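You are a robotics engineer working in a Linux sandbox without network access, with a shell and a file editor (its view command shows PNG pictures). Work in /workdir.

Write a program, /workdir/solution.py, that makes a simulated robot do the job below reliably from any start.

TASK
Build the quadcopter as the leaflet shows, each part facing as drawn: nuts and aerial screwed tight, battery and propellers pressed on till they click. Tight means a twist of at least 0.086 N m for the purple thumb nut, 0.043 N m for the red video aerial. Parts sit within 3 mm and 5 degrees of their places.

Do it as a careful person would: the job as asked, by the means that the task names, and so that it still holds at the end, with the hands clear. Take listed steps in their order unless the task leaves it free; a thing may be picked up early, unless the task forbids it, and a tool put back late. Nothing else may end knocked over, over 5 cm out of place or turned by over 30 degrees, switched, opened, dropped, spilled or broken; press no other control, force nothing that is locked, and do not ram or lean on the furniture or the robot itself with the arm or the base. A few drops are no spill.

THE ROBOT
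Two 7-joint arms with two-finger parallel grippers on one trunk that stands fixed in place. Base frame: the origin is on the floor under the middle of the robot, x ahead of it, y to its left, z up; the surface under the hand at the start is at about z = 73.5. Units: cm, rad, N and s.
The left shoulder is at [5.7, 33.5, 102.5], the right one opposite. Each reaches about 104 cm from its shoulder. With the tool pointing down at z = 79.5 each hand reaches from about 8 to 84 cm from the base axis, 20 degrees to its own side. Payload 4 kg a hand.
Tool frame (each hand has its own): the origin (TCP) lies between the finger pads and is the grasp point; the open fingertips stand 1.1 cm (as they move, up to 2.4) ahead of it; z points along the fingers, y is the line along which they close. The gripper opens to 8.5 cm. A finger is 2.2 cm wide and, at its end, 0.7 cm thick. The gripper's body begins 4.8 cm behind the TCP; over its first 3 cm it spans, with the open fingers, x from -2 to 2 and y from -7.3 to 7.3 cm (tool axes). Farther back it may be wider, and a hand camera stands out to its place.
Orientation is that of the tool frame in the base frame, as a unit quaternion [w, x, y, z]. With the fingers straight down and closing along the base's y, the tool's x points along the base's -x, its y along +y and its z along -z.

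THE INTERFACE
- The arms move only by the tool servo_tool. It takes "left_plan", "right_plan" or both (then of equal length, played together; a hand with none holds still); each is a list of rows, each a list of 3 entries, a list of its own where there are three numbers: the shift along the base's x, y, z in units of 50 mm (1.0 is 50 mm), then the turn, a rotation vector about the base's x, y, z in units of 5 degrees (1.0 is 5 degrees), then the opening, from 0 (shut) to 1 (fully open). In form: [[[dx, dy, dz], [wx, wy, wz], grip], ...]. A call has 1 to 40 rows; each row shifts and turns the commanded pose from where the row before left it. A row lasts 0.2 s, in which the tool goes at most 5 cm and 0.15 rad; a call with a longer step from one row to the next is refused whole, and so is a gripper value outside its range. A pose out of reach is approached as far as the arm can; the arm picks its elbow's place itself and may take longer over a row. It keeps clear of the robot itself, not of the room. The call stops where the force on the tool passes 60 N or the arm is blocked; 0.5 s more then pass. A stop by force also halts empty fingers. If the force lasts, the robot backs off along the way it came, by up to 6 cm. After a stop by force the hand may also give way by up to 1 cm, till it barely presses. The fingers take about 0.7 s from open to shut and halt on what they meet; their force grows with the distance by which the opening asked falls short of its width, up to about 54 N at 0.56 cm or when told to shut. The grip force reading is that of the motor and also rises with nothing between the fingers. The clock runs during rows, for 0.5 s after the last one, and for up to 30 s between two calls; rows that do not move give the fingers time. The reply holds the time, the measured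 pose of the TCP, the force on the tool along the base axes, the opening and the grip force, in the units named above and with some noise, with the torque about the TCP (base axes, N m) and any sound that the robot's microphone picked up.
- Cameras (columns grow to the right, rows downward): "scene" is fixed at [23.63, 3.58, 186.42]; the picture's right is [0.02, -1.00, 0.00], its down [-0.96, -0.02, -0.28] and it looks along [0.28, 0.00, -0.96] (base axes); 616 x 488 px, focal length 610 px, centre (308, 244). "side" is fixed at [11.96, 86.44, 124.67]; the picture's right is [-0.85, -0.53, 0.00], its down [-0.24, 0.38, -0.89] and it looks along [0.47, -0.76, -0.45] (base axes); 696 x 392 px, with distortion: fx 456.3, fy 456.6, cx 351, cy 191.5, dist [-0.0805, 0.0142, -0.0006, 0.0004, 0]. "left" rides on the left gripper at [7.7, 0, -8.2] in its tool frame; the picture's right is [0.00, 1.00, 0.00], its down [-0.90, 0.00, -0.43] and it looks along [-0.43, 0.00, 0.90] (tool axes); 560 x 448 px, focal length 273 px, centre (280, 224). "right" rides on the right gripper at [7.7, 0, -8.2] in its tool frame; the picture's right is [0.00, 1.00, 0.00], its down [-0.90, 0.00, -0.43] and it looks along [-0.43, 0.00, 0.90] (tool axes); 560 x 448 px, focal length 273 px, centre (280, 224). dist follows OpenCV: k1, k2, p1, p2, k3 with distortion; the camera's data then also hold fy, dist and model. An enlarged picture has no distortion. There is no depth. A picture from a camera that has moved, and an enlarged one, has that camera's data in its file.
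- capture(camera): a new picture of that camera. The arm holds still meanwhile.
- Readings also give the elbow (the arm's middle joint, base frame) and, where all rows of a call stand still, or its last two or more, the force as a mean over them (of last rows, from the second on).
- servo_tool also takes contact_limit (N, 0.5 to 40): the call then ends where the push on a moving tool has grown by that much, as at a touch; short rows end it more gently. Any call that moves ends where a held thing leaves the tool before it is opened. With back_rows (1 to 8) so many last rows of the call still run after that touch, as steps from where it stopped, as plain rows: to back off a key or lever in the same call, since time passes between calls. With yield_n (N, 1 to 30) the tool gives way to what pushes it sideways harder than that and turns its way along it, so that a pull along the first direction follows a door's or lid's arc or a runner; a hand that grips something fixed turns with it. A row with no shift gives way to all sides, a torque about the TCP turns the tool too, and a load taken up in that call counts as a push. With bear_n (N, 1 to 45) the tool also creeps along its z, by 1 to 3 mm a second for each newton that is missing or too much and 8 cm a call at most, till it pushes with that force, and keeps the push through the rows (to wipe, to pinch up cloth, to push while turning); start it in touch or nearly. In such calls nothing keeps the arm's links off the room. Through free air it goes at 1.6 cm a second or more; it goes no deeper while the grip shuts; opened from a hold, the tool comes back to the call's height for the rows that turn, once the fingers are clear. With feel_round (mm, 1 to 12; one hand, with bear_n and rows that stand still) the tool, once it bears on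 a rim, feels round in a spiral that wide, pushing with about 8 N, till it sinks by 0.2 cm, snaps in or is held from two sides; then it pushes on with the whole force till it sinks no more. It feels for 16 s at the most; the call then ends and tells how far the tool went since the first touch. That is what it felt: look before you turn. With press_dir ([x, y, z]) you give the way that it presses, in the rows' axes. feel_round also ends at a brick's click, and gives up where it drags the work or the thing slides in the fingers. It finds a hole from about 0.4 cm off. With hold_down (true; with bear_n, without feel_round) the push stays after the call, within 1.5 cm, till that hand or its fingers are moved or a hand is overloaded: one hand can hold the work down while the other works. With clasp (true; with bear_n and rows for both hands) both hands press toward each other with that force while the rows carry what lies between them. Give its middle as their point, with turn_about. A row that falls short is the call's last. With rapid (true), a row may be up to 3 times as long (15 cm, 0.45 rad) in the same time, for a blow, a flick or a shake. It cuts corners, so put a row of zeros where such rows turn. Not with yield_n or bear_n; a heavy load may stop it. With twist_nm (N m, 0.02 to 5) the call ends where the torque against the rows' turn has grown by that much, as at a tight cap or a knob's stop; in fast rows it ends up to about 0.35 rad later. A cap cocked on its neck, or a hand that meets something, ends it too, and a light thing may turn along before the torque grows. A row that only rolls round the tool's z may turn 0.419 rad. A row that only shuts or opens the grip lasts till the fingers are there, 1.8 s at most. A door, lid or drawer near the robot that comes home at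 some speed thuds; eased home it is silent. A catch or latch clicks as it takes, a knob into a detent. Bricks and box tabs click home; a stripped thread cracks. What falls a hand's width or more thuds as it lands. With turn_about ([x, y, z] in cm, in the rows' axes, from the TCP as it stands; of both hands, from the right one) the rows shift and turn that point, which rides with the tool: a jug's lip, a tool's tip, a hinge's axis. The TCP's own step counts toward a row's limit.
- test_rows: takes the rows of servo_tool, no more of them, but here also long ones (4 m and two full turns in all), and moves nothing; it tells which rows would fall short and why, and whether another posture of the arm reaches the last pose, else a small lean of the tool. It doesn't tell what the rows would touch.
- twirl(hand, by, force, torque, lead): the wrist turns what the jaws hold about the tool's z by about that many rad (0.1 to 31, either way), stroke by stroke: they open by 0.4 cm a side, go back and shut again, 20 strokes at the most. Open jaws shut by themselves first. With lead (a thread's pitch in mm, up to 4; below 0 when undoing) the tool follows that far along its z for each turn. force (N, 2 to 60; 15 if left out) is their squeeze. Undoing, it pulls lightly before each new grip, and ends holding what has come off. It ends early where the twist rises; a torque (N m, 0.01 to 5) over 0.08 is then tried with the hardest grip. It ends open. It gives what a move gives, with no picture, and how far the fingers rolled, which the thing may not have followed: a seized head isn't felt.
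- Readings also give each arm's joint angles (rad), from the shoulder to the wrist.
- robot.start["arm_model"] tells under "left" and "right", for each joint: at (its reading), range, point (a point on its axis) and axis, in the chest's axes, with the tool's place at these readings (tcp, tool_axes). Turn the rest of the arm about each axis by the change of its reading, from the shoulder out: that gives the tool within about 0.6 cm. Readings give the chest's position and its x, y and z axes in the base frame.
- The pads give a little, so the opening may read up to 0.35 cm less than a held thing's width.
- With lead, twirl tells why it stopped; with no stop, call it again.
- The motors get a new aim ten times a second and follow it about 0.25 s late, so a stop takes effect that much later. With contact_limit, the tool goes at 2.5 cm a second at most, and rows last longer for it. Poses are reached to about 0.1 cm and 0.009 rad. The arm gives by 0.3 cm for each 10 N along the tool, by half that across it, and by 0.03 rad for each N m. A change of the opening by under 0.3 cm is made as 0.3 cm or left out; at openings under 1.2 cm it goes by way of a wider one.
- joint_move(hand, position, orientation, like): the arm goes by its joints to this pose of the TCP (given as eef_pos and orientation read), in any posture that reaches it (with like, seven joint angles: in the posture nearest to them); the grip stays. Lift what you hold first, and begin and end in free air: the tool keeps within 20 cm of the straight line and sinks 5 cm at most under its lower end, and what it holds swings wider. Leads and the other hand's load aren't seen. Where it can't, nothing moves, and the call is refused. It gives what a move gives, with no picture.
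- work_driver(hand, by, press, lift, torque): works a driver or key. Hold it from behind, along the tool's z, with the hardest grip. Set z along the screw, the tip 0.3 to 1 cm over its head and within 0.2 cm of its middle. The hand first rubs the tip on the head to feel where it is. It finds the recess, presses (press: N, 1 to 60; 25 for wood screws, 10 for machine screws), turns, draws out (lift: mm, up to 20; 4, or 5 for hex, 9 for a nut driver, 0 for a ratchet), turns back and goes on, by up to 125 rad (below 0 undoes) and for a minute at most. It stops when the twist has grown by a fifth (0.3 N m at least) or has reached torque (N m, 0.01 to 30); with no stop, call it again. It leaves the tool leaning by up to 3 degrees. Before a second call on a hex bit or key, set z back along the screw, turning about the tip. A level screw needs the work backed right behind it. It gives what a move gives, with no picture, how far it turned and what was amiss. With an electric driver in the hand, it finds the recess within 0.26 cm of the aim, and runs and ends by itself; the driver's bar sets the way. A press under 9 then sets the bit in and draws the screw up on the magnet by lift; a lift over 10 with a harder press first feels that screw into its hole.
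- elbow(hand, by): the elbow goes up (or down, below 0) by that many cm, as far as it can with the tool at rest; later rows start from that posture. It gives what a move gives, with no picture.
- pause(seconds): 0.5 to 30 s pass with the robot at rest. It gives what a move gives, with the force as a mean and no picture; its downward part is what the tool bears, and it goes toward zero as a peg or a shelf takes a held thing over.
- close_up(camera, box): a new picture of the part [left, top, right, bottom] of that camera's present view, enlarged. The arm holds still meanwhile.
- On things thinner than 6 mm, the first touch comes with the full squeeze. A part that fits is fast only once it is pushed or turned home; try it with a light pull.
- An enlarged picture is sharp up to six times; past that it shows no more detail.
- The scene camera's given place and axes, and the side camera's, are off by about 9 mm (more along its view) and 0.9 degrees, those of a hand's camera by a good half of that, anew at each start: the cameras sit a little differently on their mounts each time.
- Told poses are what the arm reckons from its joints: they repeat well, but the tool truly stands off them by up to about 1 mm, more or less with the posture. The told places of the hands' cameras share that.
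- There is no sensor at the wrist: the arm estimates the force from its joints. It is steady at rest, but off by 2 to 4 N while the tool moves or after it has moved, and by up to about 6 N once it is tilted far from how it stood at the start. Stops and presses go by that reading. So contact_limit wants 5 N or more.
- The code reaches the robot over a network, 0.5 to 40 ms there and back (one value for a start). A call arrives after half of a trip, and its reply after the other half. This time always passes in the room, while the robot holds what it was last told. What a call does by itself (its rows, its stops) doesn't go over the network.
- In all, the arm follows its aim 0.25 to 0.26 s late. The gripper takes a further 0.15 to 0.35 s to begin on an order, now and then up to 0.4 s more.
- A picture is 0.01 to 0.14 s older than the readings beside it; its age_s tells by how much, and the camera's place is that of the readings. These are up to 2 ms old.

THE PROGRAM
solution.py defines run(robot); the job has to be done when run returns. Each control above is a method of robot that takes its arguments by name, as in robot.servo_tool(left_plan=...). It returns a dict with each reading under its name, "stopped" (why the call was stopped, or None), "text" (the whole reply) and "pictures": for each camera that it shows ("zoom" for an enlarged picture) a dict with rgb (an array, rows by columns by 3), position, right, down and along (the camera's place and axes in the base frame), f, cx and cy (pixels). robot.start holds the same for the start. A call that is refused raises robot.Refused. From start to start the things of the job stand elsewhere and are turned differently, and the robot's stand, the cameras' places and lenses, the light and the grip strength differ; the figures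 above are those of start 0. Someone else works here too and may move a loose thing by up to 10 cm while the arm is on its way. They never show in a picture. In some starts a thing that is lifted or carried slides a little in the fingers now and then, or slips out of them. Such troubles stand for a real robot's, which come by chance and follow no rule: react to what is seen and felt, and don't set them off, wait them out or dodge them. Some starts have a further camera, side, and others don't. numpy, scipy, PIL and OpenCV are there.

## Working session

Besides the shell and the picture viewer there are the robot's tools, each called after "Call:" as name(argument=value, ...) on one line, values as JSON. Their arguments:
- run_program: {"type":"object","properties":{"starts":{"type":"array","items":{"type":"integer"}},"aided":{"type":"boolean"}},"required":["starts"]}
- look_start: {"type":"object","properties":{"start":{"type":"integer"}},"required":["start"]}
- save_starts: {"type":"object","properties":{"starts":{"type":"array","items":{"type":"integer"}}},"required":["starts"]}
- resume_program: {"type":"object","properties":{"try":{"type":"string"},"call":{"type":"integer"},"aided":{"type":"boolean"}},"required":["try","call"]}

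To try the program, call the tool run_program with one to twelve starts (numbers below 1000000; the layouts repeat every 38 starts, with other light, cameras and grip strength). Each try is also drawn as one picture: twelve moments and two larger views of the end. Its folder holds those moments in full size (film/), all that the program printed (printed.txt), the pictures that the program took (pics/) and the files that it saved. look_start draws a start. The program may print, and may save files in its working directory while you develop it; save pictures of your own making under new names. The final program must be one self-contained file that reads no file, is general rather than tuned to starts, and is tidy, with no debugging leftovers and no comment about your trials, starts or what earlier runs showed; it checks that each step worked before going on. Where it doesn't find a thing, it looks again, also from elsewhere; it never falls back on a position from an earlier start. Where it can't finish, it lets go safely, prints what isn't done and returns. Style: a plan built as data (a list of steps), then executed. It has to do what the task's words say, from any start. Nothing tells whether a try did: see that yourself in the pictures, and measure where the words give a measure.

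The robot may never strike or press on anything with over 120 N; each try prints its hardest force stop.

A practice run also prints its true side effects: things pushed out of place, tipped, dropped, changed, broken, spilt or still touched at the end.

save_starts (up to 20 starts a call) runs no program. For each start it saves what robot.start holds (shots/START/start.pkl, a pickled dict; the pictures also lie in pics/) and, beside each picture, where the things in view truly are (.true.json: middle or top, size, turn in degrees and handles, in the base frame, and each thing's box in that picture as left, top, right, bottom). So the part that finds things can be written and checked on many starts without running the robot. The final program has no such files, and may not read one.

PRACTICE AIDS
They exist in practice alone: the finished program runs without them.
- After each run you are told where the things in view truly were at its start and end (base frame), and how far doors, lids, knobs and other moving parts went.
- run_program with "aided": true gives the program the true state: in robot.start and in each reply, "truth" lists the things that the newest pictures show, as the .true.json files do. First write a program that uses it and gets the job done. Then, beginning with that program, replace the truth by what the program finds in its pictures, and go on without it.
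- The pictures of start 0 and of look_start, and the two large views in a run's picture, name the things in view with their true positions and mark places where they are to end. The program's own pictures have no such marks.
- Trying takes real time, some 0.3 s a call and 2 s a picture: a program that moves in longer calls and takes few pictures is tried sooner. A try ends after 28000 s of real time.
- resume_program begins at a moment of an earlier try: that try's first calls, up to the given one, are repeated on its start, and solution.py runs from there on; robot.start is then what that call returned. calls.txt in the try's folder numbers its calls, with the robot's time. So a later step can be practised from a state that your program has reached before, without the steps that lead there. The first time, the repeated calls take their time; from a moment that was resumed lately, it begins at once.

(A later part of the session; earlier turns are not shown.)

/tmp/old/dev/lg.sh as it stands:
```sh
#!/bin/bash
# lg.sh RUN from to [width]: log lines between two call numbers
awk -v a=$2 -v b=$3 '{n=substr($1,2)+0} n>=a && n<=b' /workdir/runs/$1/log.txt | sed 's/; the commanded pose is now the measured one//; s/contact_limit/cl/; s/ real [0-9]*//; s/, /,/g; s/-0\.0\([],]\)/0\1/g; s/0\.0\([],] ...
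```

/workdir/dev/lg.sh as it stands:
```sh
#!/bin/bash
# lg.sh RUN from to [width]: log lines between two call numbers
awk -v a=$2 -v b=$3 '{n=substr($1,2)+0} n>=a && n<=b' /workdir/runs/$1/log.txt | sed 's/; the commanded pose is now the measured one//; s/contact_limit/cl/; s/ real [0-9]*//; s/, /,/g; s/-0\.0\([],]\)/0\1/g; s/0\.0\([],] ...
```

```bash
cd /workdir; cat src/m_build.py; cat src/z_run.py; dev/lg.sh 056_start70 325 392 200
```

```text
# ----------------------------------------------------------------------------
# Building: mounting one part after the other.
# ----------------------------------------------------------------------------

PITCH = 0.7
SNUG, TIGHT, AMPLE = 0.05, 0.13, 0.3


class Mounting:
    """One step of the plan, done with a part that the hand has taken."""

    def __init__(self, handler, step, transfer):
        self.handler, self.step, self.hand = handler, step, transfer.hand
        self.part, self.host = transfer.part, handler.bench.built[step.host]
        self.seat_on_host = inverse(self.host.pose) @ transfer.goal

    @property
    def seat(self):
        return self.host.pose @ self.seat_on_host

    @property
    def clicked(self):
        return any(hand.clicked for hand in self.handler.hands)

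    def insert(self):
        """Lower the load over its pins. Once it is on them it is not pulled back, as the drone might come with it."""
        hand, step = self.hand, self.step
        self.handler.travel(hand, shift(z=step.lead + 1.0) @ self.seat @ inverse(hand.load_pose))
        for _ in range(4):
            height = self.settle(self.line_up())
            if step.kind is NUT and height < 0.17:
                hand.load_pose, hand.origin = hand.load_pose @ NUT_TURNED_OVER, hand.origin @ NUT_TURNED_OVER
                raise Trouble(f"the {step.name} is upside down, as it meets no thread")
            if height < max(step.stop + 0.25, step.lead - 0.4):
                self.part.pose = hand.tool @ hand.load_pose
                self.part.ride_on(self.handler.bench.base)
                return
            hand.slide((step.lead + 0.6 - height) * UP)
        raise Trouble(f"the {step.name} does not go down onto its seat")

    def settle(self, goal):
        """Lower the load, feeling round with a light push if it catches; how high above the goal it is then."""
        hand = self.hand
        if self.handler.lower(hand, goal) > self.step.stop + 0.25:
            hand.play([hand.row()] * 3, bear_n=7, feel_round=2)
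            hand.bear(1)
            self.handler.check_load(hand)
        return self.handler.height_over(hand, goal)

    def line_up(self):
        """Bring the load just over its seat, by pictures that show both; the pose to lower it to."""
        hand, part = self.hand, self.part
        for attempt in range(4):
            view = hand.shoot_at(np.r_[self.host.cloud, apply(hand.tool @ hand.load_pose, part.shape.points)], 0.3)
            self.handler.measure_load(hand, view)
            self.handler.measure_host(hand, view, self.host, 0.3 if attempt else 1.0)
            goal = self.seat
            if not part.kind.period:
                goal = goal @ turn("z", yaw_of(inverse(goal) @ part.pose))
            off = inverse(goal) @ part.pose
            if attempt and np.linalg.norm(off[:2, 3]) < 0.07 and abs(yaw_of(off)) < 0.7:
                break
            hand.go(shift(z=self.step.lead + 0.35) @ goal @ inverse(hand.load_pose))
            self.handler.check_load(hand)
        return goal

    def screw(self):
        """Twirl the load down till it is snug, and tighten it. Twirling a snug part would spin the whole drone."""
        hand, part = self.hand, self.part
        grip_height = hand.tool[2, 3] - part.pose[2, 3]
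        hand.load = None
        for _ in range(7):
            if not part.snug:
                reply = hand.send("twirl", hand=hand.name, by=13, force=15, torque=SNUG, lead=PITCH)
                part.snug = "twist" in str(reply["stopped"])
            if self.recentre(grip_height) < 0.13 and part.snug:
                for _ in range(3):
                    if self.tighten() > TIGHT:
                        return
                    self.recentre(grip_height)
            part.snug = False
        raise Trouble(f"the {self.step.name} does not screw tight")

    def recentre(self, grip_height):
        """Bring the open fingers squarely round the part, with room to turn; its height over the seat."""
        hand = self.hand
        hand.set_opening(max(hand.width, hand.grip.width + 0.7))
        height = self.measure()[2, 3]
        place = apply(self.seat, (0, 0, max(0, height) + grip_height))
        starts = np.array([tool_at(place, yaw_of(hand.tool @ DOWN) + back) for back in (0, 45, 90)])
        hand.go(starts[np.argmin(np.maximum(hand.strain(starts), hand.strain(starts @ turn("z", self.step.tightening))))])
        return height

    def tighten(self):
        """Turn on with the hardest grip, pushing so that the drone does not turn along; how far the twist rose (N m)."""
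        hand, step = self.hand, self.step

        def twist_after(degrees):
            hand.play([hand.row(rotation=-np.radians(degrees) * UP)], bear_n=step.push)
            return hand.reading("wrist_torque")[2]

        hand.set_opening(0)
        hand.bear(step.push)
        at_rest = np.mean([twist_after(0) for _ in range(4)])
        twists, reached = [], 0.0
        while len(twists) < (8 if reached < AMPLE else 6):
            twists.append(twist_after(step.tightening / 8) - at_rest)
            reached = max(reached, sum(twists[-3:]) / 3)
        hand.bear(1)
        hand.set_opening(hand.grip.width + 0.7)
        return reached

    def square_up(self):
        """Turn the load back on its shaft if it has turned in the fingers."""
        hand = self.hand
        for _ in range(2):
            self.part.pose = hand.tool @ hand.load_pose
            load_pose = self.handler.measure_grasp(hand, self.part, hand.grip)
            hand.load_pose = hand.load_pose if load_pose is None else load_pose
            error = yaw_of(inverse(self.seat) @ hand.tool @ hand.load_pose)
            if abs(error) < 2:
                return
            hand.go(about(self.seat[:3, 3], turn("z", -error)) @ hand.tool)

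    def press(self):
        """Press the load down, harder and harder, till it clicks."""
        hand = self.hand
        if self.step.kind in PROPELLERS and not self.clicked:
            self.square_up()
        for force in (20, 33, 45, 45):
            if not self.clicked:
                hand.bear(force)
        for _ in range(3):
            if not self.clicked:
                hand.slide(-0.25 * UP)
        hand.bear(1, 8)

    def measure(self):
        """Measure the part on the drone; its pose as seen from its seat."""
        hand, part, step = self.hand, self.part, self.step
        view = hand.shoot_at(np.r_[self.host.cloud, part.cloud], 0.3)
        self.handler.measure_host(hand, view, self.host, 0.8)
        spins = (0, 8, -8, 16, -16, 24, -24) if part.kind in PROPELLERS else (0,)
        guesses = [self.seat @ flat(0, 0, spin, z) for spin in spins for z in np.arange(0, step.stop + step.lead, 0.3)]
        slack = THREADED if step.fastening == "screw" else LOOSELY_SEATED
        found = best_fit(view, part.shape, guesses, self.handler.surroundings(hand, view, part), slack, 0.4)
        if found.score < SURE:
            part.ride_on(None)
            part.pose = None
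            raise Trouble(f"the {step.name} is not on its seat")
        part.pose = found.pose
        return inverse(self.seat) @ found.pose

    def sits_right(self):
        """Whether the part is on its seat. Round parts and propellers may be turned any way."""
        off = self.measure()
        return np.linalg.norm(off[:3, 3]) < 0.25 and tilt_of(off) < 4 and (abs(yaw_of(off)) < 4 or self.part.kind.period < 360)

    def finish(self):
        """Fasten the part, let go of it and check it."""
        hand, step = self.hand, self.step
        if step.fastening == "screw":
            self.screw()
        if step.fastening == "press":
            self.press()
        self.handler.release(hand)
        if not self.sits_right():
            raise Trouble(f"the {step.name} does not sit right")
        if step.fastening == "press" and not self.clicked:
            raise Trouble(f"the {step.name} did not click")
        if step.kind not in PROPELLERS:
            self.part.pose = self.seat
        self.handler.bench.built[step.name] = self.part
        self.handler.bench.remodel()
        hand.shunned.clear()


class Builder(Handler):
    def seats(self, step):
        return [self.bench.built[step.host].pose @ step.seat @ turn("z", spin) for spin in step.kind.spins]

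    def is_on_pins(self, step, part):
        """Whether a part has fallen right onto its place."""
        offsets = (inverse(seat) @ part.pose for seat in self.seats(step))
        return any(apart(part.shape, off, shift(z=off[2, 3])) < 0.8 and -0.3 < off[2, 3] < step.lead for off in offsets)

    def fetch(self, step):
        """Take up a part for a step, after moving what keeps it from going straight to its seat."""
        bench = self.bench
        for _ in range(MOST_MOVES):
            parts = [part for part in bench.loose() if part.kind is step.kind]
            if not parts:
                raise Trouble(f"the {step.kind.name} was not found")
            self.site = np.r_[bench.base.pose[:2, 3], yaw_of(bench.base.pose)]
            seats = self.seats(step)
            options = [best_transfer(bench, self.hands, part, part.pose, seats, True) for part in parts]
            hampering = bench.neighbours(step.kind.shape, seats[0], 0.8)
            hampering += [burden for part in parts for burden in self.burdens(part)]
            reachable = any(options) or any(best_transfer(bench, self.hands, parts[0], seat, [seat], True) for seat in seats)
            if not reachable:
                hampering += [part for part in bench.loose() if in_the_way(self.site, part, part.pose)]
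            if not reachable and not hampering:
                self.drag_drone()
            elif hampering or not any(options):
                self.move_aside((hampering + parts)[0])
            elif self.take(transfer := min(filter(None, options), key=lambda option: option.cost)):
                return transfer
        raise Trouble(f"no {step.kind.name} could be taken up")

    def mount(self, step):
        bench = self.bench
        if bench.base.pose is None:
            raise Trouble(f"the {BASE} was not found")
        for part in bench.loose():
            if part.kind is step.kind and self.is_on_pins(step, part):
                part.ride_on(bench.base)
        if bench.perched():
            return self.mend(step, bench.perched())
        transfer = self.fetch(step)
        # Should this try fail, the next one is made with another hold.
        transfer.hand.shunned.append((transfer.goal @ transfer.hold, 0.6))
        for hand in self.hands:
            hand.clicked = False
        mounting = Mounting(self, step, transfer)
        mounting.insert()
        mounting.finish()

    def mend(self, step, part):
        """Go on with a part that was left on the drone unfinished."""
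        seat = min(self.seats(step), key=lambda seat: apart(part.shape, seat, part.pose))
        transfer = best_transfer(self.bench, self.hands, part, seat, [seat], True)
        if transfer is None:
            raise Trouble(f"the {step.name} can't be reached")
        mounting = Mounting(self, step, transfer)
        self.approach(transfer)
        sits_right = mounting.sits_right()
        self.grasp(transfer)
        if not sits_right:
            mounting.settle(mounting.seat)
        mounting.finish()

    def stand_clear(self):
        for hand in self.hands:
            self.let_go(hand)
        for hand in self.hands:
            self.park(hand)

    def recover(self):
        self.stand_clear()
        self.review()


# ----------------------------------------------------------------------------
# The job.
# ----------------------------------------------------------------------------

ATTEMPTS = 10


def persist(action, remedy):
    """Try an action, with the remedy after each failure; whether it worked in the end."""
    for attempt in range(ATTEMPTS):
        try:
            if attempt:
                remedy()
            action()
            return True
        except Exception as trouble:
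            report(trouble)
    return False


def report(trouble):
    print(f"Trouble: {trouble}.")


def run(robot):
    builder = Builder(robot)
    jobs = [("finding the parts", builder.survey, builder.stand_clear),
            ("clearing a place to build", builder.prepare_site, builder.recover),
            *[(f"mounting the {step.name}", partial(builder.mount, step), builder.recover) for step in PLAN]]
    while jobs and persist(*jobs[0][1:]):
        jobs.pop(0)
    persist(builder.stand_clear, builder.stand_clear)
    print("Not done: " + ", ".join(name for name, *_ in jobs) if jobs else "The quadcopter is built.")
[325] l 1  t602 p[56.71,28.37,82.14] e[0.2,0.16,0.01] w1.6 F[0.8,2.1,-0.5]
[326] l 31 {'cl': 8} t608 p[56.74,28.39,77.11] e[0,0,0] w1.6 F[0.6,0,0.3] stopped in row 30 (left hand): the force on the tool changed by as much as was asked; the commanded pose now lies on the row's
[326] < lower -0.018
[326] < settle -0.018
[327] l 1  t609 p[56.74,28.39,77.11] e[0,0,0] w2.28 F[0.7,-0.2,-0.1]
[328] l 2  t610 p[56.66,28.4,81.66] e[-0.05,0.03,0.05] w2.28 F[0.4,1.8,-2.6]
[328] > measure
[329]   fit#329 measure_drone drone score 0.94 n561 d[0,0.06,0] rot[0,0,-0.2]
[329]   fit#329 measure white arm score 0.98 n703 d[0.02,0,-0.03] rot[0.1,0,0.2]
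[329] < seated rear left arm [-0.02,-0.02,-0.03] tilt 0.1 yaw 0.2
[329] STATE mount rear left arm
[329] > mount rear right arm
[329] > move_aside white arm[85.5,-0.1,76.0]
[329] > take white arm[85.5,-0.1,76.0] left lean35/35 open3.1 cost0.99
[330] l 13  t614 p[81.3,3.37,80.75] e[0.03,-0.02,-0.03] w4.07 F[0.8,1.0,0.7]
[331]   fit#331 spot white arm score 0.99 n1284 d[0.21,-0.19,0] rot[0,0,-0.2]
[332] l 2  t616 p[82.28,2.56,79.19] e[-0.01,0.03,-0.04] w3.08 F[0.2,1.2,-2.4]
[333] l 2 {'cl': 8} t617 p[83.46,1.57,77.14] e[0.02,0.01,-0.04] w3.08 F[-0.6,-0.7,-1.8]
[334] l 1  t619 p[83.46,1.57,77.16] e[0.02,0.01,-0.02] w1.6 F[-0.4,-0.6,-2.0]
[335]   fit#335 measure_grasp white arm score 0.98 n1118 d[0.01,-0.03,0.06] rot[0,0.1,0.1]
[336] l 1  t620 p[83.37,1.55,78.66] e[-0.08,0.01,-0.04] w1.6 F[-0.1,-0.3,-1.4]
[336] < take 1.0
[336] > set_down left 
[337] l 13  t623 p[62.06,8.88,78.92] e[-0.01,-0.07,-0.04] w1.6 F[-0.4,1.1,-0.4]
[337] > lower left  
[338] l 1  t624 p[62.04,9.03,79.03] e[0.03,-0.01,0.07] w1.6 F[1.3,-0.4,0.6]
[339] l 15 {'cl': 6} t627 p[62.08,9.05,77.17] e[0,0,0] w1.6 F[0.3,1.9,1.8] stopped in row 13 (left hand): the force on the tool changed by as much as was asked; the commanded pose now lies on the row'
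[339] < lower 0.048
[340] l 1  t628 p[62.03,8.98,77.16] e[-0.05,-0.07,-0.01] w2.28 F[1.1,1.3,0.3]
[341] l 2  t629 p[61.99,11.59,80.9] e[-0.1,-0.06,0.06] w2.28 F[-0.3,-1.7,-0.9]
[342]   fit#342 spot white arm score 0.99 n1287 d[0.07,0.05,0] rot[0,0,-0.1]
[342] > take white arm[62.1,6.0,76.0] left lean0/0 open3.1 cost0.34
[343] l 31  t636 p[62.06,8.47,81.35] e[-0.1,0.11,-0.04] w4.07 F[1.7,1.8,-1.8]
[344]   fit#344 spot white arm score 0.99 n1132 d[0.01,-0.02,0.01] rot[0,0,0.1]
[345] l 2  t637 p[62.1,8.29,79.44] e[-0.07,0.12,-0.05] w3.08 F[0.4,1.6,0.5]
[346] l 3 {'cl': 8} t639 p[62.0,8.21,77.01] e[-0.14,0.05,0] w3.08 F[0.3,0.9,-0.6]
[347] l 1  t640 p[62.07,8.32,77.02] e[-0.07,0.16,0.01] w1.6 F[0.8,1.4,-0.8]
[348]   fit#348 measure_grasp white arm score 0.92 n536 d[0,0.03,0.04] rot[0,0.1,0.1]
[349] l 1  t641 p[62.05,8.32,78.4] e[-0.11,0.14,-0.11] w1.6 F[1.0,1.2,-1.2]
[349] < take 1.0
[350] l 10  t644 p[57.5,18.87,82.67] e[-0.17,0.15,-0.05] w1.6 F[0.2,3.0,-1.4]
[350] > line_up
[351]   fit#351 measure_load white arm score 0.98 n365 d[0,0.01,0.01] rot[0.1,0,0]
[351]   fit#351 measure_drone drone score 0.95 n640 d[-0.03,0.01,-0.01] rot[0,0,0.1]
[352] l 1  t644 p[57.59,18.88,81.95] e[-0.11,0.18,-0.05] w1.6 F[0.4,1.4,-0.2]
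[353]   fit#353 measure_load white arm score 0.98 n370 d[0,0,0] rot[0,-0.1,0]
[353]   fit#353 measure_drone drone score 0.94 n645 d[0.01,0,0] rot[0,0,0]
[353] > settle 
[353] > lower left 
[354] l 1  t645 p[57.51,18.81,81.97] e[-0.15,0.14,-0.03] w1.6 F[0.4,1.1,0.1]
[355] l 30 {'cl': 8} t652 p[57.58,18.81,77.02] e[0,0,0] w1.6 F[0.9,1.6,-0.1] stopped in row 29 (left hand): the force on the tool changed by as much as was asked; the commanded pose now lies on the ro
[355] < lower -0.017
[355] < settle -0.017
[356] l 1  t653 p[57.58,18.81,77.02] e[0,0,0] w2.28 F[1.4,1.6,-0.8]
[357] l 2  t654 p[57.58,18.8,81.54] e[-0.02,-0.04,0.02] w2.28 F[-0.1,1.6,-2.3]
[357] > measure
[358]   fit#358 measure_drone drone score 0.95 n631 d[0.03,-0.03,0] rot[0,0,0.2]
[358]   fit#358 measure white arm score 0.98 n691 d[0.02,0.01,-0.01] rot[0.2,0,-0.4]
[358] < seated rear right arm [-0.02,0.01,-0.01] tilt 0.2 yaw -0.4
[358] STATE mount rear right arm
[358] > mount top plate
[358] > move_aside aerial[55.3,46.4,74.6]
[358] TROUBLE there is no way to take the aerial
[358] > let_go left
[359] l 5  t674 p[57.52,18.85,91.51] e[-0.08,0,0.03] w2.28 F[1.1,1.2,-1.1]
[359] > let_go right
[360] l 21  t678 p[38.0,53.93,105.61] e[-0.08,-0.07,0.13] w2.28 F[-0.4,0.4,0.6]
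[360] > review
[361] l 2  t679 p[38.01,53.99,111.98] e[-0.07,-0.01,0.11] w2.28 F[-0.6,1.9,-0.2]
[362] l joint_move {'hand': 'left','position': [45,32,112.0],'orientation': [0,0,1,0],'like': [-0.2,0.5,-0.8,1.3,0.3,1.4,2.5]} t682 p[44.92,31.98,111.98] e[0,0,0] w2.28 F[-0.6,0.4,-0.4]
[363] l 39  t692 p[55.14,56.12,112.01] e[0.14,0.12,0.01] w8.48 F[0.8,0.1,-1.8]
[366] l 10  t694 p[54.98,29.96,112.02] e[0.12,0.08,0.03] w8.48 F[-0.2,1.2,-0.7]
[369] l 27  t700 p[54.98,4.97,112.0] e[0.1,0.05,0.03] w8.48 F[0,1.7,-1.3]
[372] l 10  t703 p[55.06,29.99,112.05] e[0.16,0.04,0.07] w8.48 F[1.0,1.7,-0.7]
[375] l 11  t706 p[37.96,54.05,105.51] e[0.12,0.09,0.08] w8.48 F[1.0,1.2,0]
[376] r 2  t706 p[38.0,-53.87,112.03] e[-0.19,-0.1,0.06] w8.53 F[1.3,1.0,0.7]
[377] r joint_move {'hand': 'right','position': [45,-32,112.0],'orientation': [0,0,1,0],'like': [-0.2,0.5,-0.8,1.3,0.3,1.4,2.5]} t710 p[44.97,-32.02,111.99] e[0,0,0] w8.53 F[0.3,0.1,0.5]
[378] r 39  t718 p[54.83,-56.16,112.03] e[-0.17,-0.16,0.03] w8.53 F[0.7,1.8,-0.4]
[381] r 10  t720 p[54.95,-29.92,112.03] e[-0.22,-0.09,0.05] w8.53 F[-1.7,-0.5,0.6]
[384] r 27  t726 p[54.99,-4.97,112.0] e[-0.22,-0.06,0.05] w8.53 F[0.7,0,0.6]
[387] r 10  t729 p[55.0,-30.09,112.01] e[-0.23,-0.15,0.06] w8.53 F[0.1,0.3,0.1]
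[389] WORLD leaflet[104.2,11.3,-1.7] bottom plate[62.0,24.2,4.8] top plate[57.8,47.8,-178.1] yellow propeller[94.6,-20,-1.9] yellow propeller[55.4,-12.3,1.3] blue propeller[62.8,-26.8,95.9] blue prope
[389] STATE review 
[389] > mount top plate
[389] > move_aside aerial[55.3,46.4,74.6]
[389] TROUBLE there is no way to take the aerial
[389] > let_go left
[389] > let_go right
[390] r 11  t752 p[37.91,-53.96,105.52] e[-0.31,-0.11,0.08] w8.53 F[1.7,0.3,0.9]
[390] > review
[391] l 2  t753 p[37.9,54.08,111.99] e[0.06,0.12,0.06] w8.48 F[-0.9,1.0,-2.2]
[392] l joint_move {'hand': 'left','position': [45,32,112.0],'orientation': [0,0,1,0],'like': [-0.2,0.5,-0.8,1.3,0.3,1.4,2.5]} t756 p[44.92,31.96,111.98] e[0,0,0] w8.48 F[-0.7,1.2,0.1]
```

```bash
cd /workdir; cat src/i_choose.py
```

```text
# ----------------------------------------------------------------------------
# Choosing: grasps, places to set things down, and the place to build.
# ----------------------------------------------------------------------------

LEANS = (0, 12, -12, 24, -24, 35, -35, 45, -45, 52, -52)
PLAYS = (1.5, 0.8)
LEAST_ROOM = 0.12
PINCH_TRIALS = 8000
STAND_OFF = shift(z=-4.5)
LIFT = np.arange(0, 6, 0.25)
RAKE_OPENING, RAKE_LENGTH, DRAG_LENGTH = 0.8, 8.0, 3.5


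@dataclass
class Transfer:
    """A way to take a part somewhere; the hold is the tool's pose in the part's frame."""
    part: Part
    hand: Hand
    grip: Grip
    hold: np.ndarray
    opening: float
    goal: np.ndarray
    cost: float


def lean_of(T):
    return np.degrees(np.arccos(np.clip(-T[..., 2, 2], -1, 1)))


def jaws_at(point, across):
    """The frame at a point that has its y along the closing line and its z as nearly upright as may be."""
    ahead = unit(np.cross(across, UP))
    return pose(np.column_stack([ahead, across, np.cross(ahead, across)]), point)


def holds_on(grips, T, leans):
    """The grips, tool poses (in the part's frame) and drawbacks with which a part can be taken up.

    A leaning finger dips one corner, so it holds the part near that corner, and deeper if it can.
    """
    for grip in grips:
        point = apply(T, grip.point)
        for across in (T[:3, :3] @ line for line in grip.level_lines(T)):
            frame = inverse(T) @ jaws_at(point, across)
            deepest = point[2] - TABLE - 0.2 - abs(across[2]) * (grip.width / 2 + 1.5)
            for lean in leans:
                sine, cosine = np.sin(np.radians(lean)), np.cos(np.radians(lean))
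                aside = np.clip(sine, -0.5, 0.5)
                for depth in {min(deepest, grip.depth + more) for more in ((0, 0.6) if lean else (0,))}:
                    beyond = (depth - (1.1 - abs(aside)) * abs(sine)) / cosine
                    if beyond > -0.05:
                        hold = frame @ turn("y", -lean) @ DOWN @ shift(-aside, 0, beyond - fingertip(grip.width))
                        yield grip, hold, grip.drawback + max(0, 0.35 - beyond)


def room_to_grip(bench, part, T, grip, hold, opening):
    """The least gap around the hand, open and shut, when it is at a part in this pose."""
    tool, gap = T @ hold, 1.0
    for width in (opening, grip.width + 0.3):
        form = form_of_hand(width)
        heights = apply(tool, form.points)[:, 2] - TABLE
        if heights.min() < 0.1 or heights[form.points[:, 2] < -3].min() < 0.8:
            return -1.0
        if form.gap(apply(inverse(hold), part.kind.cloud), 0.1) < 0.03:
            return -1.0
        gap = bench.room(form, tool, [part], gap)
    return gap


def pinch(part, tips):
    """The grip and the hold that fingers get with their tips in this pose, or None if they don't meet it squarely."""
    points = apply(inverse(tips), part.cloud)
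    points = points[(abs(points[:, 0]) < 1.1) & (points[:, 2] < 0)]
    low, high = points[:, 1].min(), points[:, 1].max()
    inner = points[(abs(points[:, 0]) < 0.9) & (points[:, 2] < -0.25)]
    sides = [inner[abs(inner[:, 1] - y) < 0.07][:, ::2] for y in (low, high)]
    if not (0.5 < high - low < 7.5 and all(map(len, sides))):
        return None
    if cKDTree(sides[0]).query(sides[1])[0].min() > 0.15 + 0.15 * (high - low):
        return None
    frame = inverse(part.pose) @ tips @ shift(y=(low + high) / 2)
    x, z = np.concatenate(sides).mean(0)
    return Grip(apply(frame, (x, 0, z)), high - low, [frame[:3, 1]], -z), frame @ shift(z=-fingertip(high - low))


def seek_pinches(bench, hands, part):
    """Makeshift grips, holds and drawbacks for a part that lies where none of its grips has room."""
    generator, found = np.random.default_rng(), []
    lines = np.array([line for grip in part.kind.grips for line in grip.lines]) @ part.pose[:3, :3].T
    lines = lines[abs(lines[:, 2]) < 0.7]
    for _ in range(PINCH_TRIALS if len(lines) else 0):
        lean, aside, depth = generator.uniform((-50, -0.8, 0.3), (50, 0.8, 1.0))
        tips = jaws_at(generator.choice(part.cloud), generator.choice(lines)) @ turn("y", lean) @ DOWN @ shift(aside, 0, depth)
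        grip, hold = pinch(part, tips) or (None, None)
        if grip and min(hand.strain(part.pose @ hold) for hand in hands) < 1:
            if room_to_grip(bench, part, part.pose, grip, hold, grip.width + PLAYS[-1]) > LEAST_ROOM:
                found.append((grip, hold, 3 - min(grip.depth, 0.7) + 0.1 * np.linalg.norm(grip.point - part.shape.middle)))
        if len(found) == 60:
            break
    return found


def best_transfer(bench, hands, part, start, goals, straight):
    """The cheapest way to take a part from a pose to one of the goals, or None.

    If it is to go straight onto the drone, the tool has to point down, best with its camera over the drone.
    """
    grips = [grip for grip in part.kind.grips if grip.drawback <= 1 or not straight]
    holds = list(holds_on(grips, start, (0,)) if straight else chain(holds_on(grips, start, LEANS), part.pinches))
    if not holds or not len(goals):
        return None
    grips, in_part, drawbacks = map(np.array, zip(*holds))
    picks, places = start @ in_part, np.array(goals)[:, None] @ in_part
    turning = np.arccos(np.clip(((places[..., :3, :3] * picks[:, :3, :3]).sum((-1, -2)) - 1) / 2, -1, 1))
    tips, half_widths = np.array([(fingertip(grip.width), grip.width / 2 + 1) for grip in grips]).T
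    x, y, z, height = np.moveaxis(places[..., 2, :], -1, 0)
    barred = (height + tips * z - 1.1 * abs(x) - half_widths * abs(y) < TABLE) | (lean_of(places) > (2 if straight else 62))
    awkward = drawbacks + 0.05 * turning + (lean_of(picks) + lean_of(places)) / 80 + np.where(barred, np.inf, 0)
    inward = (bench.base.pose[:3, 3] - goals[0][:3, 3]) * (1, 1, 0)
    if straight and np.linalg.norm(inward) > 3:
        awkward += 0.02 * (np.linalg.norm(inward) - places[..., :3, 0] @ inward)
    strains = np.array([np.broadcast_arrays(*(np.maximum(hand.strain(T), hand.strain(T @ STAND_OFF)) for T in (picks, places)))
                        for hand in hands])
    costs = awkward + np.where(strains.max(1) > 1, np.inf, 0.5 * (strains ** 2).sum(1))

    @lru_cache(None)
    def room_at_start(k):
        grip, hold = grips[k], in_part[k]
        openings = [min(FULL_OPENING, grip.width + play) for play in PLAYS]
        rooms = [room_to_grip(bench, part, start, grip, hold, opening) for opening in openings]
        return (rooms[0], openings[0]) if rooms[0] >= min(0.5, rooms[1]) else (rooms[1], openings[1])

    best = None
    for index in np.argsort(costs, axis=None)[:3000]:
        h, g, k = np.unravel_index(index, costs.shape)
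        if costs[h, g, k] >= (best.cost - 0.05 if best else np.inf):
            break
        grip, hold, (room, opening) = grips[k], in_part[k], room_at_start(k)
        if room > LEAST_ROOM:
            room = min(room, room_to_grip(bench, part, goals[g], grip, hold, grip.width + 0.7))
            cost = costs[h, g, k] + max(0, 0.6 - room)
            if room > LEAST_ROOM and (best is None or cost < best.cost):
                best = Transfer(part, hands[h], grip, hold, opening, goals[g], cost)
    return best


def gap_to_drone(sites, points):
    """How far points lie from the finished drone's arms and body, for sites given as (x, y, yaw)."""
    sites = np.asarray(sites, float)
    local = (points[:, :2] @ [1, 1j] - (sites[..., :2] @ [1, 1j])[..., None]) * np.exp(-1j * np.radians(sites[..., 2:] + 45))
    along, aside = np.maximum(abs(local.real), abs(local.imag)), np.minimum(abs(local.real), abs(local.imag))
    return np.minimum(np.hypot(np.maximum(along - STUD - MOTOR, 0), aside) - 1.6, abs(local) - 8.2)


def in_the_way(sites, part, T):
    """Whether a loose part in this pose hampers the building, or could no longer be taken up."""
    grip = apply(T, [part.kind.grips[0].point])
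    wide_berth = 8.0 if part.kind in PROPELLERS else 4.0
    return ((gap_to_drone(sites, apply(T, part.kind.cloud[::25])).min(-1) < 1.5)
            | (gap_to_drone(sites, grip)[..., 0] < wide_berth))


def best_site(bench, hands):
    """Where to build, as (x, y, yaw): where the fewest things have to be moved beforehand."""
    here = (*bench.base.pose[:2, 3], yaw_of(bench.base.pose))
    sites = np.array([here, *product(range(36, 72, 2), range(-30, 31, 2), here[2] + np.arange(-45, 45, 15))])
    moved = np.arange(len(sites)) > 0
    motors = (sites[:, :2] @ [1, 1j])[:, None] + (STUD + MOTOR) * np.exp(1j * np.radians(sites[:, 2:] + CORNERS))
    motors = np.stack([motors.real, motors.imag], -1)
    shoulders = np.array([hand.shoulder[:2] for hand in hands])
    to_motors = np.linalg.norm(motors - shoulders[:, None, None], axis=-1)
    to_middle = np.linalg.norm(sites[:, :2] - shoulders[:, None], axis=-1)
    reaches_motors = (to_motors.max(-1) < 69) & (to_motors.min(-1) > 30)
    reaches_body = (to_middle < 61) & (to_middle > 37)

    cost = moved * (1.0 + 0.01 * np.linalg.norm(sites[:, :2] - here[:2], axis=1) + 0.001 * abs(sites[:, 2] - here[2]))
    takes = np.linalg.norm(here[:2] - shoulders, axis=1) < 73
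    cost += moved * ~(takes[:, None] & (to_middle < 69)).any(0)
    cost += 0.05 * np.maximum(0, to_middle.min(0) - 55)
    cost += 50 * ((to_motors.min(0).max(-1) > 68) | ~reaches_body.any(0) | (inland(bench.table, motors).min(-1) < 5))
    for part in bench.known([bench.base]):
        if part.kind is LEAFLET:
            cost += 50 * (gap_to_drone(sites, part.cloud[part.cloud[:, 2] < TABLE + 1]).min(-1) < 6)
        elif part.kind is STAND:
            cost += 50 * (gap_to_drone(sites, part.cloud[::25]).min(-1) < 2)
        else:
            takes = np.linalg.norm(part.middle[:2] - shoulders, axis=1) < 70
            delivers = takes[:, None] & (reaches_motors if part.kind in PROPELLERS else reaches_body)
            hampers = in_the_way(sites, part, part.pose) & (moved | (part.kind not in EARLY))
            cost += np.maximum(hampers, 0.8 * ~delivers.any(0))
    return sites[cost.argmin()]


def free_spots(bench, hands, part, site):
    """Places with room for a part, however it lies, the best first."""
    spots = np.array(list(product(range(28, 80, 2), range(-56, 57, 2))), float)
    size = part.shape.radius
    others = np.concatenate([other.cloud[::8] for other in bench.known([part])])
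    room = cKDTree(others[others[:, 2] < TABLE + 8, :2]).query(spots)[0] - size
    clear = gap_to_drone(site, spots) > max(size + 2, 8.5 if part.kind in PROPELLERS else 5)
    reach = np.array([np.linalg.norm(spots - hand.shoulder[:2], axis=1) for hand in hands])
    cost = (0.3 * np.maximum(0, 6 - room) + 0.03 * np.linalg.norm(spots - part.middle[:2], axis=1)
            + 0.1 * np.maximum(0, abs(reach - 51).min(0) - 11))
    order = [k for k in np.argsort(cost) if clear[k] and room[k] > 1.5 and inland(bench.table, spots[k]) > size + 3]
    chosen = []
    for spot in spots[order]:
        if all(np.linalg.norm(spot - other) > 5 for other in chosen):
            chosen.append(spot)
    return chosen


def resting(kind, spot, rest=UPRIGHT):
    """The poses of a part at rest on a spot."""
    foot = np.r_[apply(rest, kind.shape.middle)[:2], apply(rest, kind.shape.points)[:, 2].min() * (tilt_of(rest) > 1)]
    return [flat(*spot, yaw, TABLE) @ shift(*-foot) @ rest for yaw in range(0, 360, 15)]


def tippings(part, tilt):
    """The ways to tilt a part by so much from upright that, let go of on the table, it ends more upright than it is."""
    lines = {tuple(line.round(3)) for grip in part.kind.grips for line in grip.level_lines(part.pose) if line[2] == 0}
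    angles = np.arange(tilt + 6, 181, 2)
    for line in map(unit, sorted(lines)):
        ups = Rotation.from_rotvec(np.outer(angles, line), degrees=True).as_matrix()[:, 2]
        heights = ((part.kind.cloud.mean(0) - part.shape.points) @ ups.T).max(0)
        if angles[np.diff(heights, append=np.inf) > 0][0] < tilt_of(part.pose) - 40:
            yield from_step(np.r_[0, 0, 0, np.radians(tilt) * line])


def best_relay(bench, hands, part, site, seats):
    """A way to set a part down upright on a free spot from which it can go to its seat, or else toward that."""
    def transfer(start, spot, rests=(UPRIGHT,)):
        return best_transfer(bench, hands, part, start, [T for rest in rests for T in resting(part.kind, spot, rest)], False)

    spots = free_spots(bench, hands, part, site)
    options = (transfer(part.pose, spot) for spot in spots)
    options = list(islice((way for way in options if way and best_transfer(bench, hands, part, way.goal, seats, True)), 3))
    if options:
        return options[np.argmin([option.cost + 0.1 * k for k, option in enumerate(options)])]
    middle = np.mean([hand.shoulder[:2] for hand in hands], 0) + (42, 0)
    spots = sorted(spots, key=lambda spot: np.linalg.norm(spot - middle))[:8]
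    for tilt, spot in product([0, *range(10, int(tilt_of(part.pose)) - 50, 10)], spots):
        option = transfer(part.pose, spot, tippings(part, tilt) if tilt else [UPRIGHT])
        if option:
            return option
    for spot in spots:
        goals = resting(part.kind, spot, pose(part.pose[:3, :3]))
        costs = np.array([way.cost if (way := transfer(T, spot)) else np.inf for T in goals[::2]])
        goals = [T for T, cost in zip(goals[::2], costs) if cost < costs.min() + 0.3] or goals[3:14]
        option = best_transfer(bench, hands, part, part.pose, goals, False)
        if option:
            return option
    return None


def can_be_taken(bench, hands, part, T):
    return best_transfer(bench, hands, part, T, [T], False) is not None


def best_rake(bench, hands, part):
    """A way to draw a part over the table with the fingertips, as (hand, first tool pose, shift), or None."""
    form, cloud = form_of_hand(RAKE_OPENING), part.cloud
    options = []
    for hand, turned, lean, aside in product(hands, np.arange(-180, 180, 22.5), (0, 24, -24, 40, -40), (0, 1.5, -1.5)):
        outward = np.degrees(np.arctan2(*(part.middle - hand.shoulder)[1::-1])) + turned
        tool = tool_at(part.middle + aside * heading(outward + 90), outward + 180 * (lean < 0), lean)
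        tool = shift(z=max(TABLE, cloud[:, 2].min()) + 0.25 - apply(tool, form.points)[:, 2].min()) @ tool
        while hand.strain(tool) < 2 and form.gap(apply(inverse(tool), cloud), 0.5) < 0.5:
            tool = shift(*0.5 * heading(outward)) @ tool
        way = -RAKE_LENGTH * heading(outward)
        if hand.strain(tool) < 0.95 and inland(bench.table, part.middle + way) > part.shape.radius:
            options.append((hand.strain(tool) + abs(turned) / 60 + abs(aside) / 4, hand, tool, way))
    for _, hand, tool, way in sorted(options, key=lambda option: option[0]):
        stages = [shift(*share * way) for share in np.linspace(0, 1, 6)]
        if (all(bench.room(form, stage @ tool, [part]) > 0.2 for stage in stages)
                and all(bench.room(part.shape, stage @ part.pose, [part]) > 0 for stage in stages[3:])):
            return hand, tool, way
    return None


def best_drag(bench, hands):
    """A way to drag the drone clear of what lies against it, as (hold on one of its parts, shift), or None."""
    pieces = bench.pieces_of(bench.base)
    holds = [best_transfer(bench, hands, piece, piece.pose, [piece.pose], True) for piece in pieces]

    def merit(way):
        rooms = [bench.room(bench.drone.shape, shift(*share * way) @ bench.base.pose, pieces) for share in (0.3, 0.6, 1)]
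        reach = min(np.linalg.norm((bench.base.middle + way - hand.shoulder)[:2]) for hand in hands)
        return sum(rooms) + 3 * min(0, *rooms) - 0.1 * abs(reach - 50)
    way = max((DRAG_LENGTH * heading(angle) for angle in range(0, 360, 20)), key=merit)
    return (min(filter(None, holds), key=lambda hold: hold.cost), way) if any(holds) else None


def way_out(bench, hand):
    """The shift after which a load can be lifted straight up, since something may hang over it."""
    forms = [(hand.load.shape, hand.tool @ hand.load_pose), (form_of_hand(hand.width), hand.tool)]
    margins = [max(0.15, bench.room(form, T, [hand.load], 0.5)) for form, T in forms]

    def drawback(way):
        shifts = [*np.linspace(0, way, 8)[1:], *(way + rise * UP for rise in LIFT)]
        shortfalls = [margin - bench.room(form, shift(*step) @ T, [hand.load], margin)
                      for step in shifts for (form, T), margin in zip(forms, margins)]
        return sum(shortfalls) + np.linalg.norm(way) / 10
    ways = [0.3 * UP + length * heading(angle) for length in (1.5, 3.5, 5.5) for angle in range(0, 360, 30)]
    return 0.3 * UP if drawback(0.3 * UP) < 0.3 else min([0.3 * UP, *ways], key=drawback)


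def best_berth(bench, hand, site):
    """Where to put a load down again: where it came from, if that is an open place on the table, or on a free spot."""
    part, origin = hand.load, hand.origin
    on_table = apply(origin, part.shape.points)[:, 2].min() < TABLE + 0.6
    if on_table and all(bench.room(part.shape, shift(z=rise) @ origin, [part], 0.5) > 0.3 for rise in LIFT):
        return origin
    goals = [resting(part.kind, spot, pose(origin[:3, :3]))[0] for spot in free_spots(bench, [hand], part, site)[:6]]
    return min(goals, key=lambda T: hand.strain(T @ inverse(hand.load_pose)), default=origin)
```

```bash
cd /workdir; ls runs/056_start70 | head -40; cat dev/st.py; grep -n "aerial" runs/056_start31/log.txt | head -20 | cut -c1-220; grep -n "aerial" runs/056_start32/log.txt | head -20 | cut -c1-220;  grep -n "aerial" runs/056_start69/log.txt | head -20 | cut -c1-220; grep -n "aerial" runs/056_start70/log.txt | head -5 | cut -c1-1220
```

```text
calls.txt
film
film.png
fits.pkl
log.txt
pics
printed.txt
solution.py
state_139.pkl
state_155.pkl
state_176.pkl
state_209.pkl
state_242.pkl
state_273.pkl
state_308.pkl
state_329.pkl
state_358.pkl
state_389.pkl
state_419.pkl
state_449.pkl
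state_479.pkl
state_509.pkl
state_539.pkl
state_569.pkl
state_599.pkl
state_629.pkl
state_84.pkl
v
exec(open('/workdir/dev/lib.py').read())
class R: pass
def builder(path):
    st=pickle.load(open(path,'rb')); r=R(); r.start={**pickle.load(open('/workdir/shots/0/start.pkl','rb')),**st['start']}
    b=Builder(r)
    b.site=st['site']; b.bench.table=st['table']; b.bench.floor=floor_around(st['table']),UPRIGHT
    for p,(T,on) in zip(b.bench.parts,st['parts']): p.placed=T; p.base=b.bench.base if on else None
    b.bench.built={k:b.bench.parts[i] for k,i in st['built'].items()}
    b.bench.remodel()
    for h,d in zip(b.hands,st['hands']): h.__dict__.update({'told_mount':CAMERA_MOUNT,**d})
    return b
68:[74] > examine aerial[67.0, 31.4, 75.0] real 129
74:[84]   fit#76 pin_down aerial score 0.87 n1534 d[0.0, 0.06, 0.29] rot[-0.9, -3.9, 0.5]
75:[84]   fit#76 pin_down aerial score 0.17 n1570 d[0.51, -0.24, 0.4] rot[-0.5, 3.6, 2.0]
76:[84]   fit#76 pin_down aerial score 0.18 n1576 d[0.43, -0.21, 0.44] rot[-3.7, 1.7, 1.0]
77:[84]   fit#76 pin_down aerial score 0.87 n1539 d[0.0, 0.08, 0.26] rot[-4.3, -4.5, 0.3]
78:[84]   fit#76 pin_down aerial score 0.87 n1494 d[0.15, 0.02, 0.16] rot[6.6, 0.7, 1.4]
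80:[84] WORLD leaflet[95.6, -10.9, 7.8] bottom plate[67.8, -10.0, -175.2] top plate[65.1, 31.3, -178.2] yellow propeller[88.8, -46.2, 33.7] yellow propeller[51.7, -31.3, 60.5] blue propeller[67.6, -23.6, 60.8] blue prope
222:[186] WORLD leaflet[95.6, -10.9, 7.8] bottom plate[58.0, 3.9, 170.0] top plate[65.3, 31.3, -178.2] yellow propeller[88.8, -46.2, 33.7] yellow propeller[51.6, -31.3, 60.5] blue propeller[67.6, -23.6, 60.8] blue propel
296:[243] WORLD leaflet[95.6, -10.9, 7.8] bottom plate[57.9, 3.8, 169.5] top plate[65.0, 31.4, -178.2] yellow propeller[88.8, -46.2, 33.7] yellow propeller[51.6, -31.3, 60.5] blue propeller[67.6, -23.6, 60.8] blue propel
407:[320] WORLD leaflet[95.6, -10.9, 7.8] bottom plate[57.9, 3.7, 169.6] top plate[65.0, 31.4, -178.2] yellow propeller[88.8, -46.2, 33.6] yellow propeller[51.6, -31.3, 60.5] blue propeller[67.6, -23.6, 60.8] blue propel
606:[432] > move_aside aerial[67.0, 31.5, 75.2] real 561
607:[432] > take aerial[67.0, 31.5, 75.2] right lean52/44 open1.6 cost3.87 real 562
610:[435]   fit#435 spot aerial score 0.85 n396 d[0.03, 0.13, -0.0] rot[0.0, -0.0, 0.7]
614:[439]   fit#439 measure_grasp aerial score 0.74 n261 d[0.03, -0.06, -0.02] rot[0.0, -0.0, -1.1]
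625:[446]   fit#446 spot aerial score 0.95 n356 d[0.09, 0.1, -0.02] rot[-0.0, -0.0, 0.5]
641:[476] WORLD leaflet[95.6, -10.9, 7.8] bottom plate[57.8, 4.1, 169.9] top plate[65.4, 31.1, -178.3] yellow propeller[88.8, -46.2, 33.7] yellow propeller[51.6, -31.3, 60.5] blue propeller[67.6, -23.6, 60.8] blue propel
813:[562] > mount aerial real 812
814:[562] > take aerial[54.3, 42.0, 77.1] left lean0/0 open3.3 cost0.26 real 812
817:[565]   fit#565 spot aerial score 0.93 n465 d[-0.09, 0.13, 0.0] rot[-0.0, 0.0, 0.6]
821:[569]   fit#569 measure_grasp aerial score 0.93 n419 d[0.01, -0.01, -0.0] rot[0.1, -0.4, 1.0]
68:[74] > examine aerial[55.3, 46.1, 74.5] real 108
74:[84]   fit#76 pin_down aerial score 0.91 n1462 d[0.06, -0.06, -0.01] rot[0.9, -1.7, -0.5]
75:[84]   fit#76 pin_down aerial score 0.27 n1356 d[0.18, -0.49, 0.58] rot[9.5, 2.2, -1.0]
76:[84]   fit#76 pin_down aerial score 0.27 n1323 d[0.2, -0.49, 0.56] rot[9.2, 4.1, -0.6]
77:[84]   fit#76 pin_down aerial score 0.91 n1460 d[0.05, -0.06, -0.04] rot[0.9, -1.6, -0.5]
78:[84]   fit#76 pin_down aerial score 0.27 n1430 d[-0.01, 0.01, 0.05] rot[-2.1, 1.8, -1.1]
79:[84]   fit#76 pin_down aerial score 0.18 n1391 d[-0.3, -0.08, 0.08] rot[-0.7, -2.3, 0.5]
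80:[84]   fit#76 pin_down aerial score 0.23 n1525 d[-0.05, -0.39, 0.14] rot[-2.0, 2.6, -4.3]
81:[84]   fit#76 pin_down aerial score 0.91 n1467 d[0.13, 0.0, 0.08] rot[1.2, 0.4, 0.5]
83:[84] WORLD leaflet[104.0, 11.9, -1.3] bottom plate[64.3, 4.6, 5.0] top plate[57.9, 47.6, -178.0] yellow propeller[94.6, -20.0, -1.9] yellow propeller[55.6, -12.4, 1.2] blue propeller[62.8, -26.9, 95.7] blue propeller[
411:[302] WORLD leaflet[104.0, 11.9, -1.3] bottom plate[62.2, 25.8, 5.3] top plate[57.9, 47.6, -178.0] yellow propeller[94.6, -20.0, -1.9] yellow propeller[55.6, -12.3, 1.4] blue propeller[62.9, -26.9, 95.7] blue propell
455:[347] WORLD leaflet[104.0, 11.9, -1.3] bottom plate[62.2, 25.8, 5.3] top plate[57.8, 47.6, -178.0] yellow propeller[94.6, -20.0, -1.9] yellow propeller[55.5, -12.3, 1.3] blue propeller[62.9, -26.9, 95.7] blue propell
555:[404] > move_aside aerial[55.4, 46.1, 74.6] real 521
556:[404] > take aerial[55.4, 46.1, 74.6] left lean2/2 open2.8 cost2.02 real 524
558:[406]   fit#406 spot aerial score 0.93 n345 d[0.01, 0.03, 0.0] rot[0.0, 0.0, -0.2]
562:[410]   fit#410 measure_grasp aerial score 0.79 n226 d[-0.04, 0.0, 0.01] rot[-0.2, -0.0, 0.3]
574:[417] > examine aerial[54.0, -2.0, 74.3] real 550
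581:[428]   fit#420 pin_down aerial score 0.93 n1991 d[0.02, -0.06, 0.03] rot[-1.9, 5.4, 0.8]
582:[428]   fit#420 pin_down aerial score 0.40 n1948 d[-0.14, -0.52, 0.24] rot[4.9, -0.5, 2.1]
583:[428]   fit#420 pin_down aerial score 0.40 n1997 d[-0.12, -0.52, 0.21] rot[4.9, -0.3, 2.1]
68:[74] > examine aerial[67.2, 31.6, 75.0] real 129
74:[84]   fit#76 pin_down aerial score 0.85 n1469 d[-0.03, -0.06, 0.2] rot[-4.3, -3.1, -0.8]
75:[84]   fit#76 pin_down aerial score 0.25 n1481 d[0.42, -0.02, 0.47] rot[-3.9, 2.9, 1.9]
76:[84]   fit#76 pin_down aerial score 0.24 n1484 d[0.42, 0.01, 0.45] rot[-4.8, 2.7, 1.9]
77:[84]   fit#76 pin_down aerial score 0.85 n1469 d[-0.02, -0.08, 0.17] rot[-4.3, -3.1, -0.8]
78:[84]   fit#76 pin_down aerial score 0.86 n1488 d[-0.05, 0.03, 0.15] rot[6.3, -0.9, 0.8]
80:[84] WORLD leaflet[95.7, -11.4, 7.1] bottom plate[67.9, -10.2, -176.0] top plate[65.5, 31.4, -178.5] yellow propeller[88.9, -46.6, 32.8] yellow propeller[51.8, -31.2, 59.7] blue propeller[54.7, -55.2, 93.0] blue prope
390:[256] WORLD leaflet[95.7, -11.4, 7.1] bottom plate[58.0, -8.3, -158.8] top plate[65.5, 31.4, -178.4] yellow propeller[89.0, -46.7, 32.9] yellow propeller[51.8, -31.2, 59.7] blue propeller[54.7, -55.2, 93.1] blue prop
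500:[321] > move_aside aerial[67.2, 31.5, 75.0] real 464
501:[321] > take aerial[67.2, 31.5, 75.0] right lean52/44 open1.6 cost3.84 real 466
504:[324]   fit#324 spot aerial score 0.88 n387 d[-0.04, 0.03, -0.01] rot[-0.0, 0.0, 0.3]
508:[328]   fit#328 measure_grasp aerial score 0.91 n248 d[-0.01, -0.03, -0.07] rot[-0.0, 0.0, -0.9]
519:[335]   fit#335 spot aerial score 0.81 n364 d[0.12, -0.03, 0.0] rot[-0.0, 0.0, -5.5]
535:[365] WORLD leaflet[95.7, -11.4, 7.1] bottom plate[58.0, -8.3, -158.8] top plate[65.4, 31.4, -178.6] yellow propeller[89.1, -46.7, 32.9] yellow propeller[51.8, -31.2, 59.8] blue propeller[54.8, -55.2, 93.0] blue prop
706:[489] WORLD leaflet[95.7, -11.4, 7.1] bottom plate[58.1, -8.4, -158.9] yellow propeller[89.0, -46.6, 32.9] yellow propeller[51.8, -31.2, 59.8] blue propeller[54.7, -55.1, 93.1] blue propeller[67.7, -23.6, 60.1] batte
789:[536] > mount aerial real 791
790:[536] > take aerial[50.2, 16.2, 77.1] right lean0/0 open3.3 cost0.31 real 791
793:[539]   fit#539 spot aerial score 0.92 n550 d[-0.17, -0.0, -0.0] rot[0.0, -0.0, 5.3]
797:[543]   fit#543 measure_grasp aerial score 0.94 n457 d[-0.0, -0.05, -0.05] rot[-0.5, -0.2, 6.6]
802:[546]   fit#546 measure_load aerial score 0.89 n205 d[0.09, -0.03, -0.01] rot[-0.2, -0.8, -0.0]
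68:[74] > examine aerial[55.3, 46.4, 74.8] real 138
74:[84]   fit#76 pin_down aerial score 0.91 n1451 d[-0.02, -0.04, -0.07] rot[1.0, -3.3, -0.6]
75:[84]   fit#76 pin_down aerial score 0.20 n1345 d[0.05, -0.18, 0.04] rot[3.2, -0.8, -1.8]
76:[84]   fit#76 pin_down aerial score 0.20 n1340 d[0.09, -0.17, 0.03] rot[3.1, -0.1, -1.7]
77:[84]   fit#76 pin_down aerial score 0.91 n1453 d[-0.02, -0.04, -0.1] rot[1.1, -3.5, -0.6]
```

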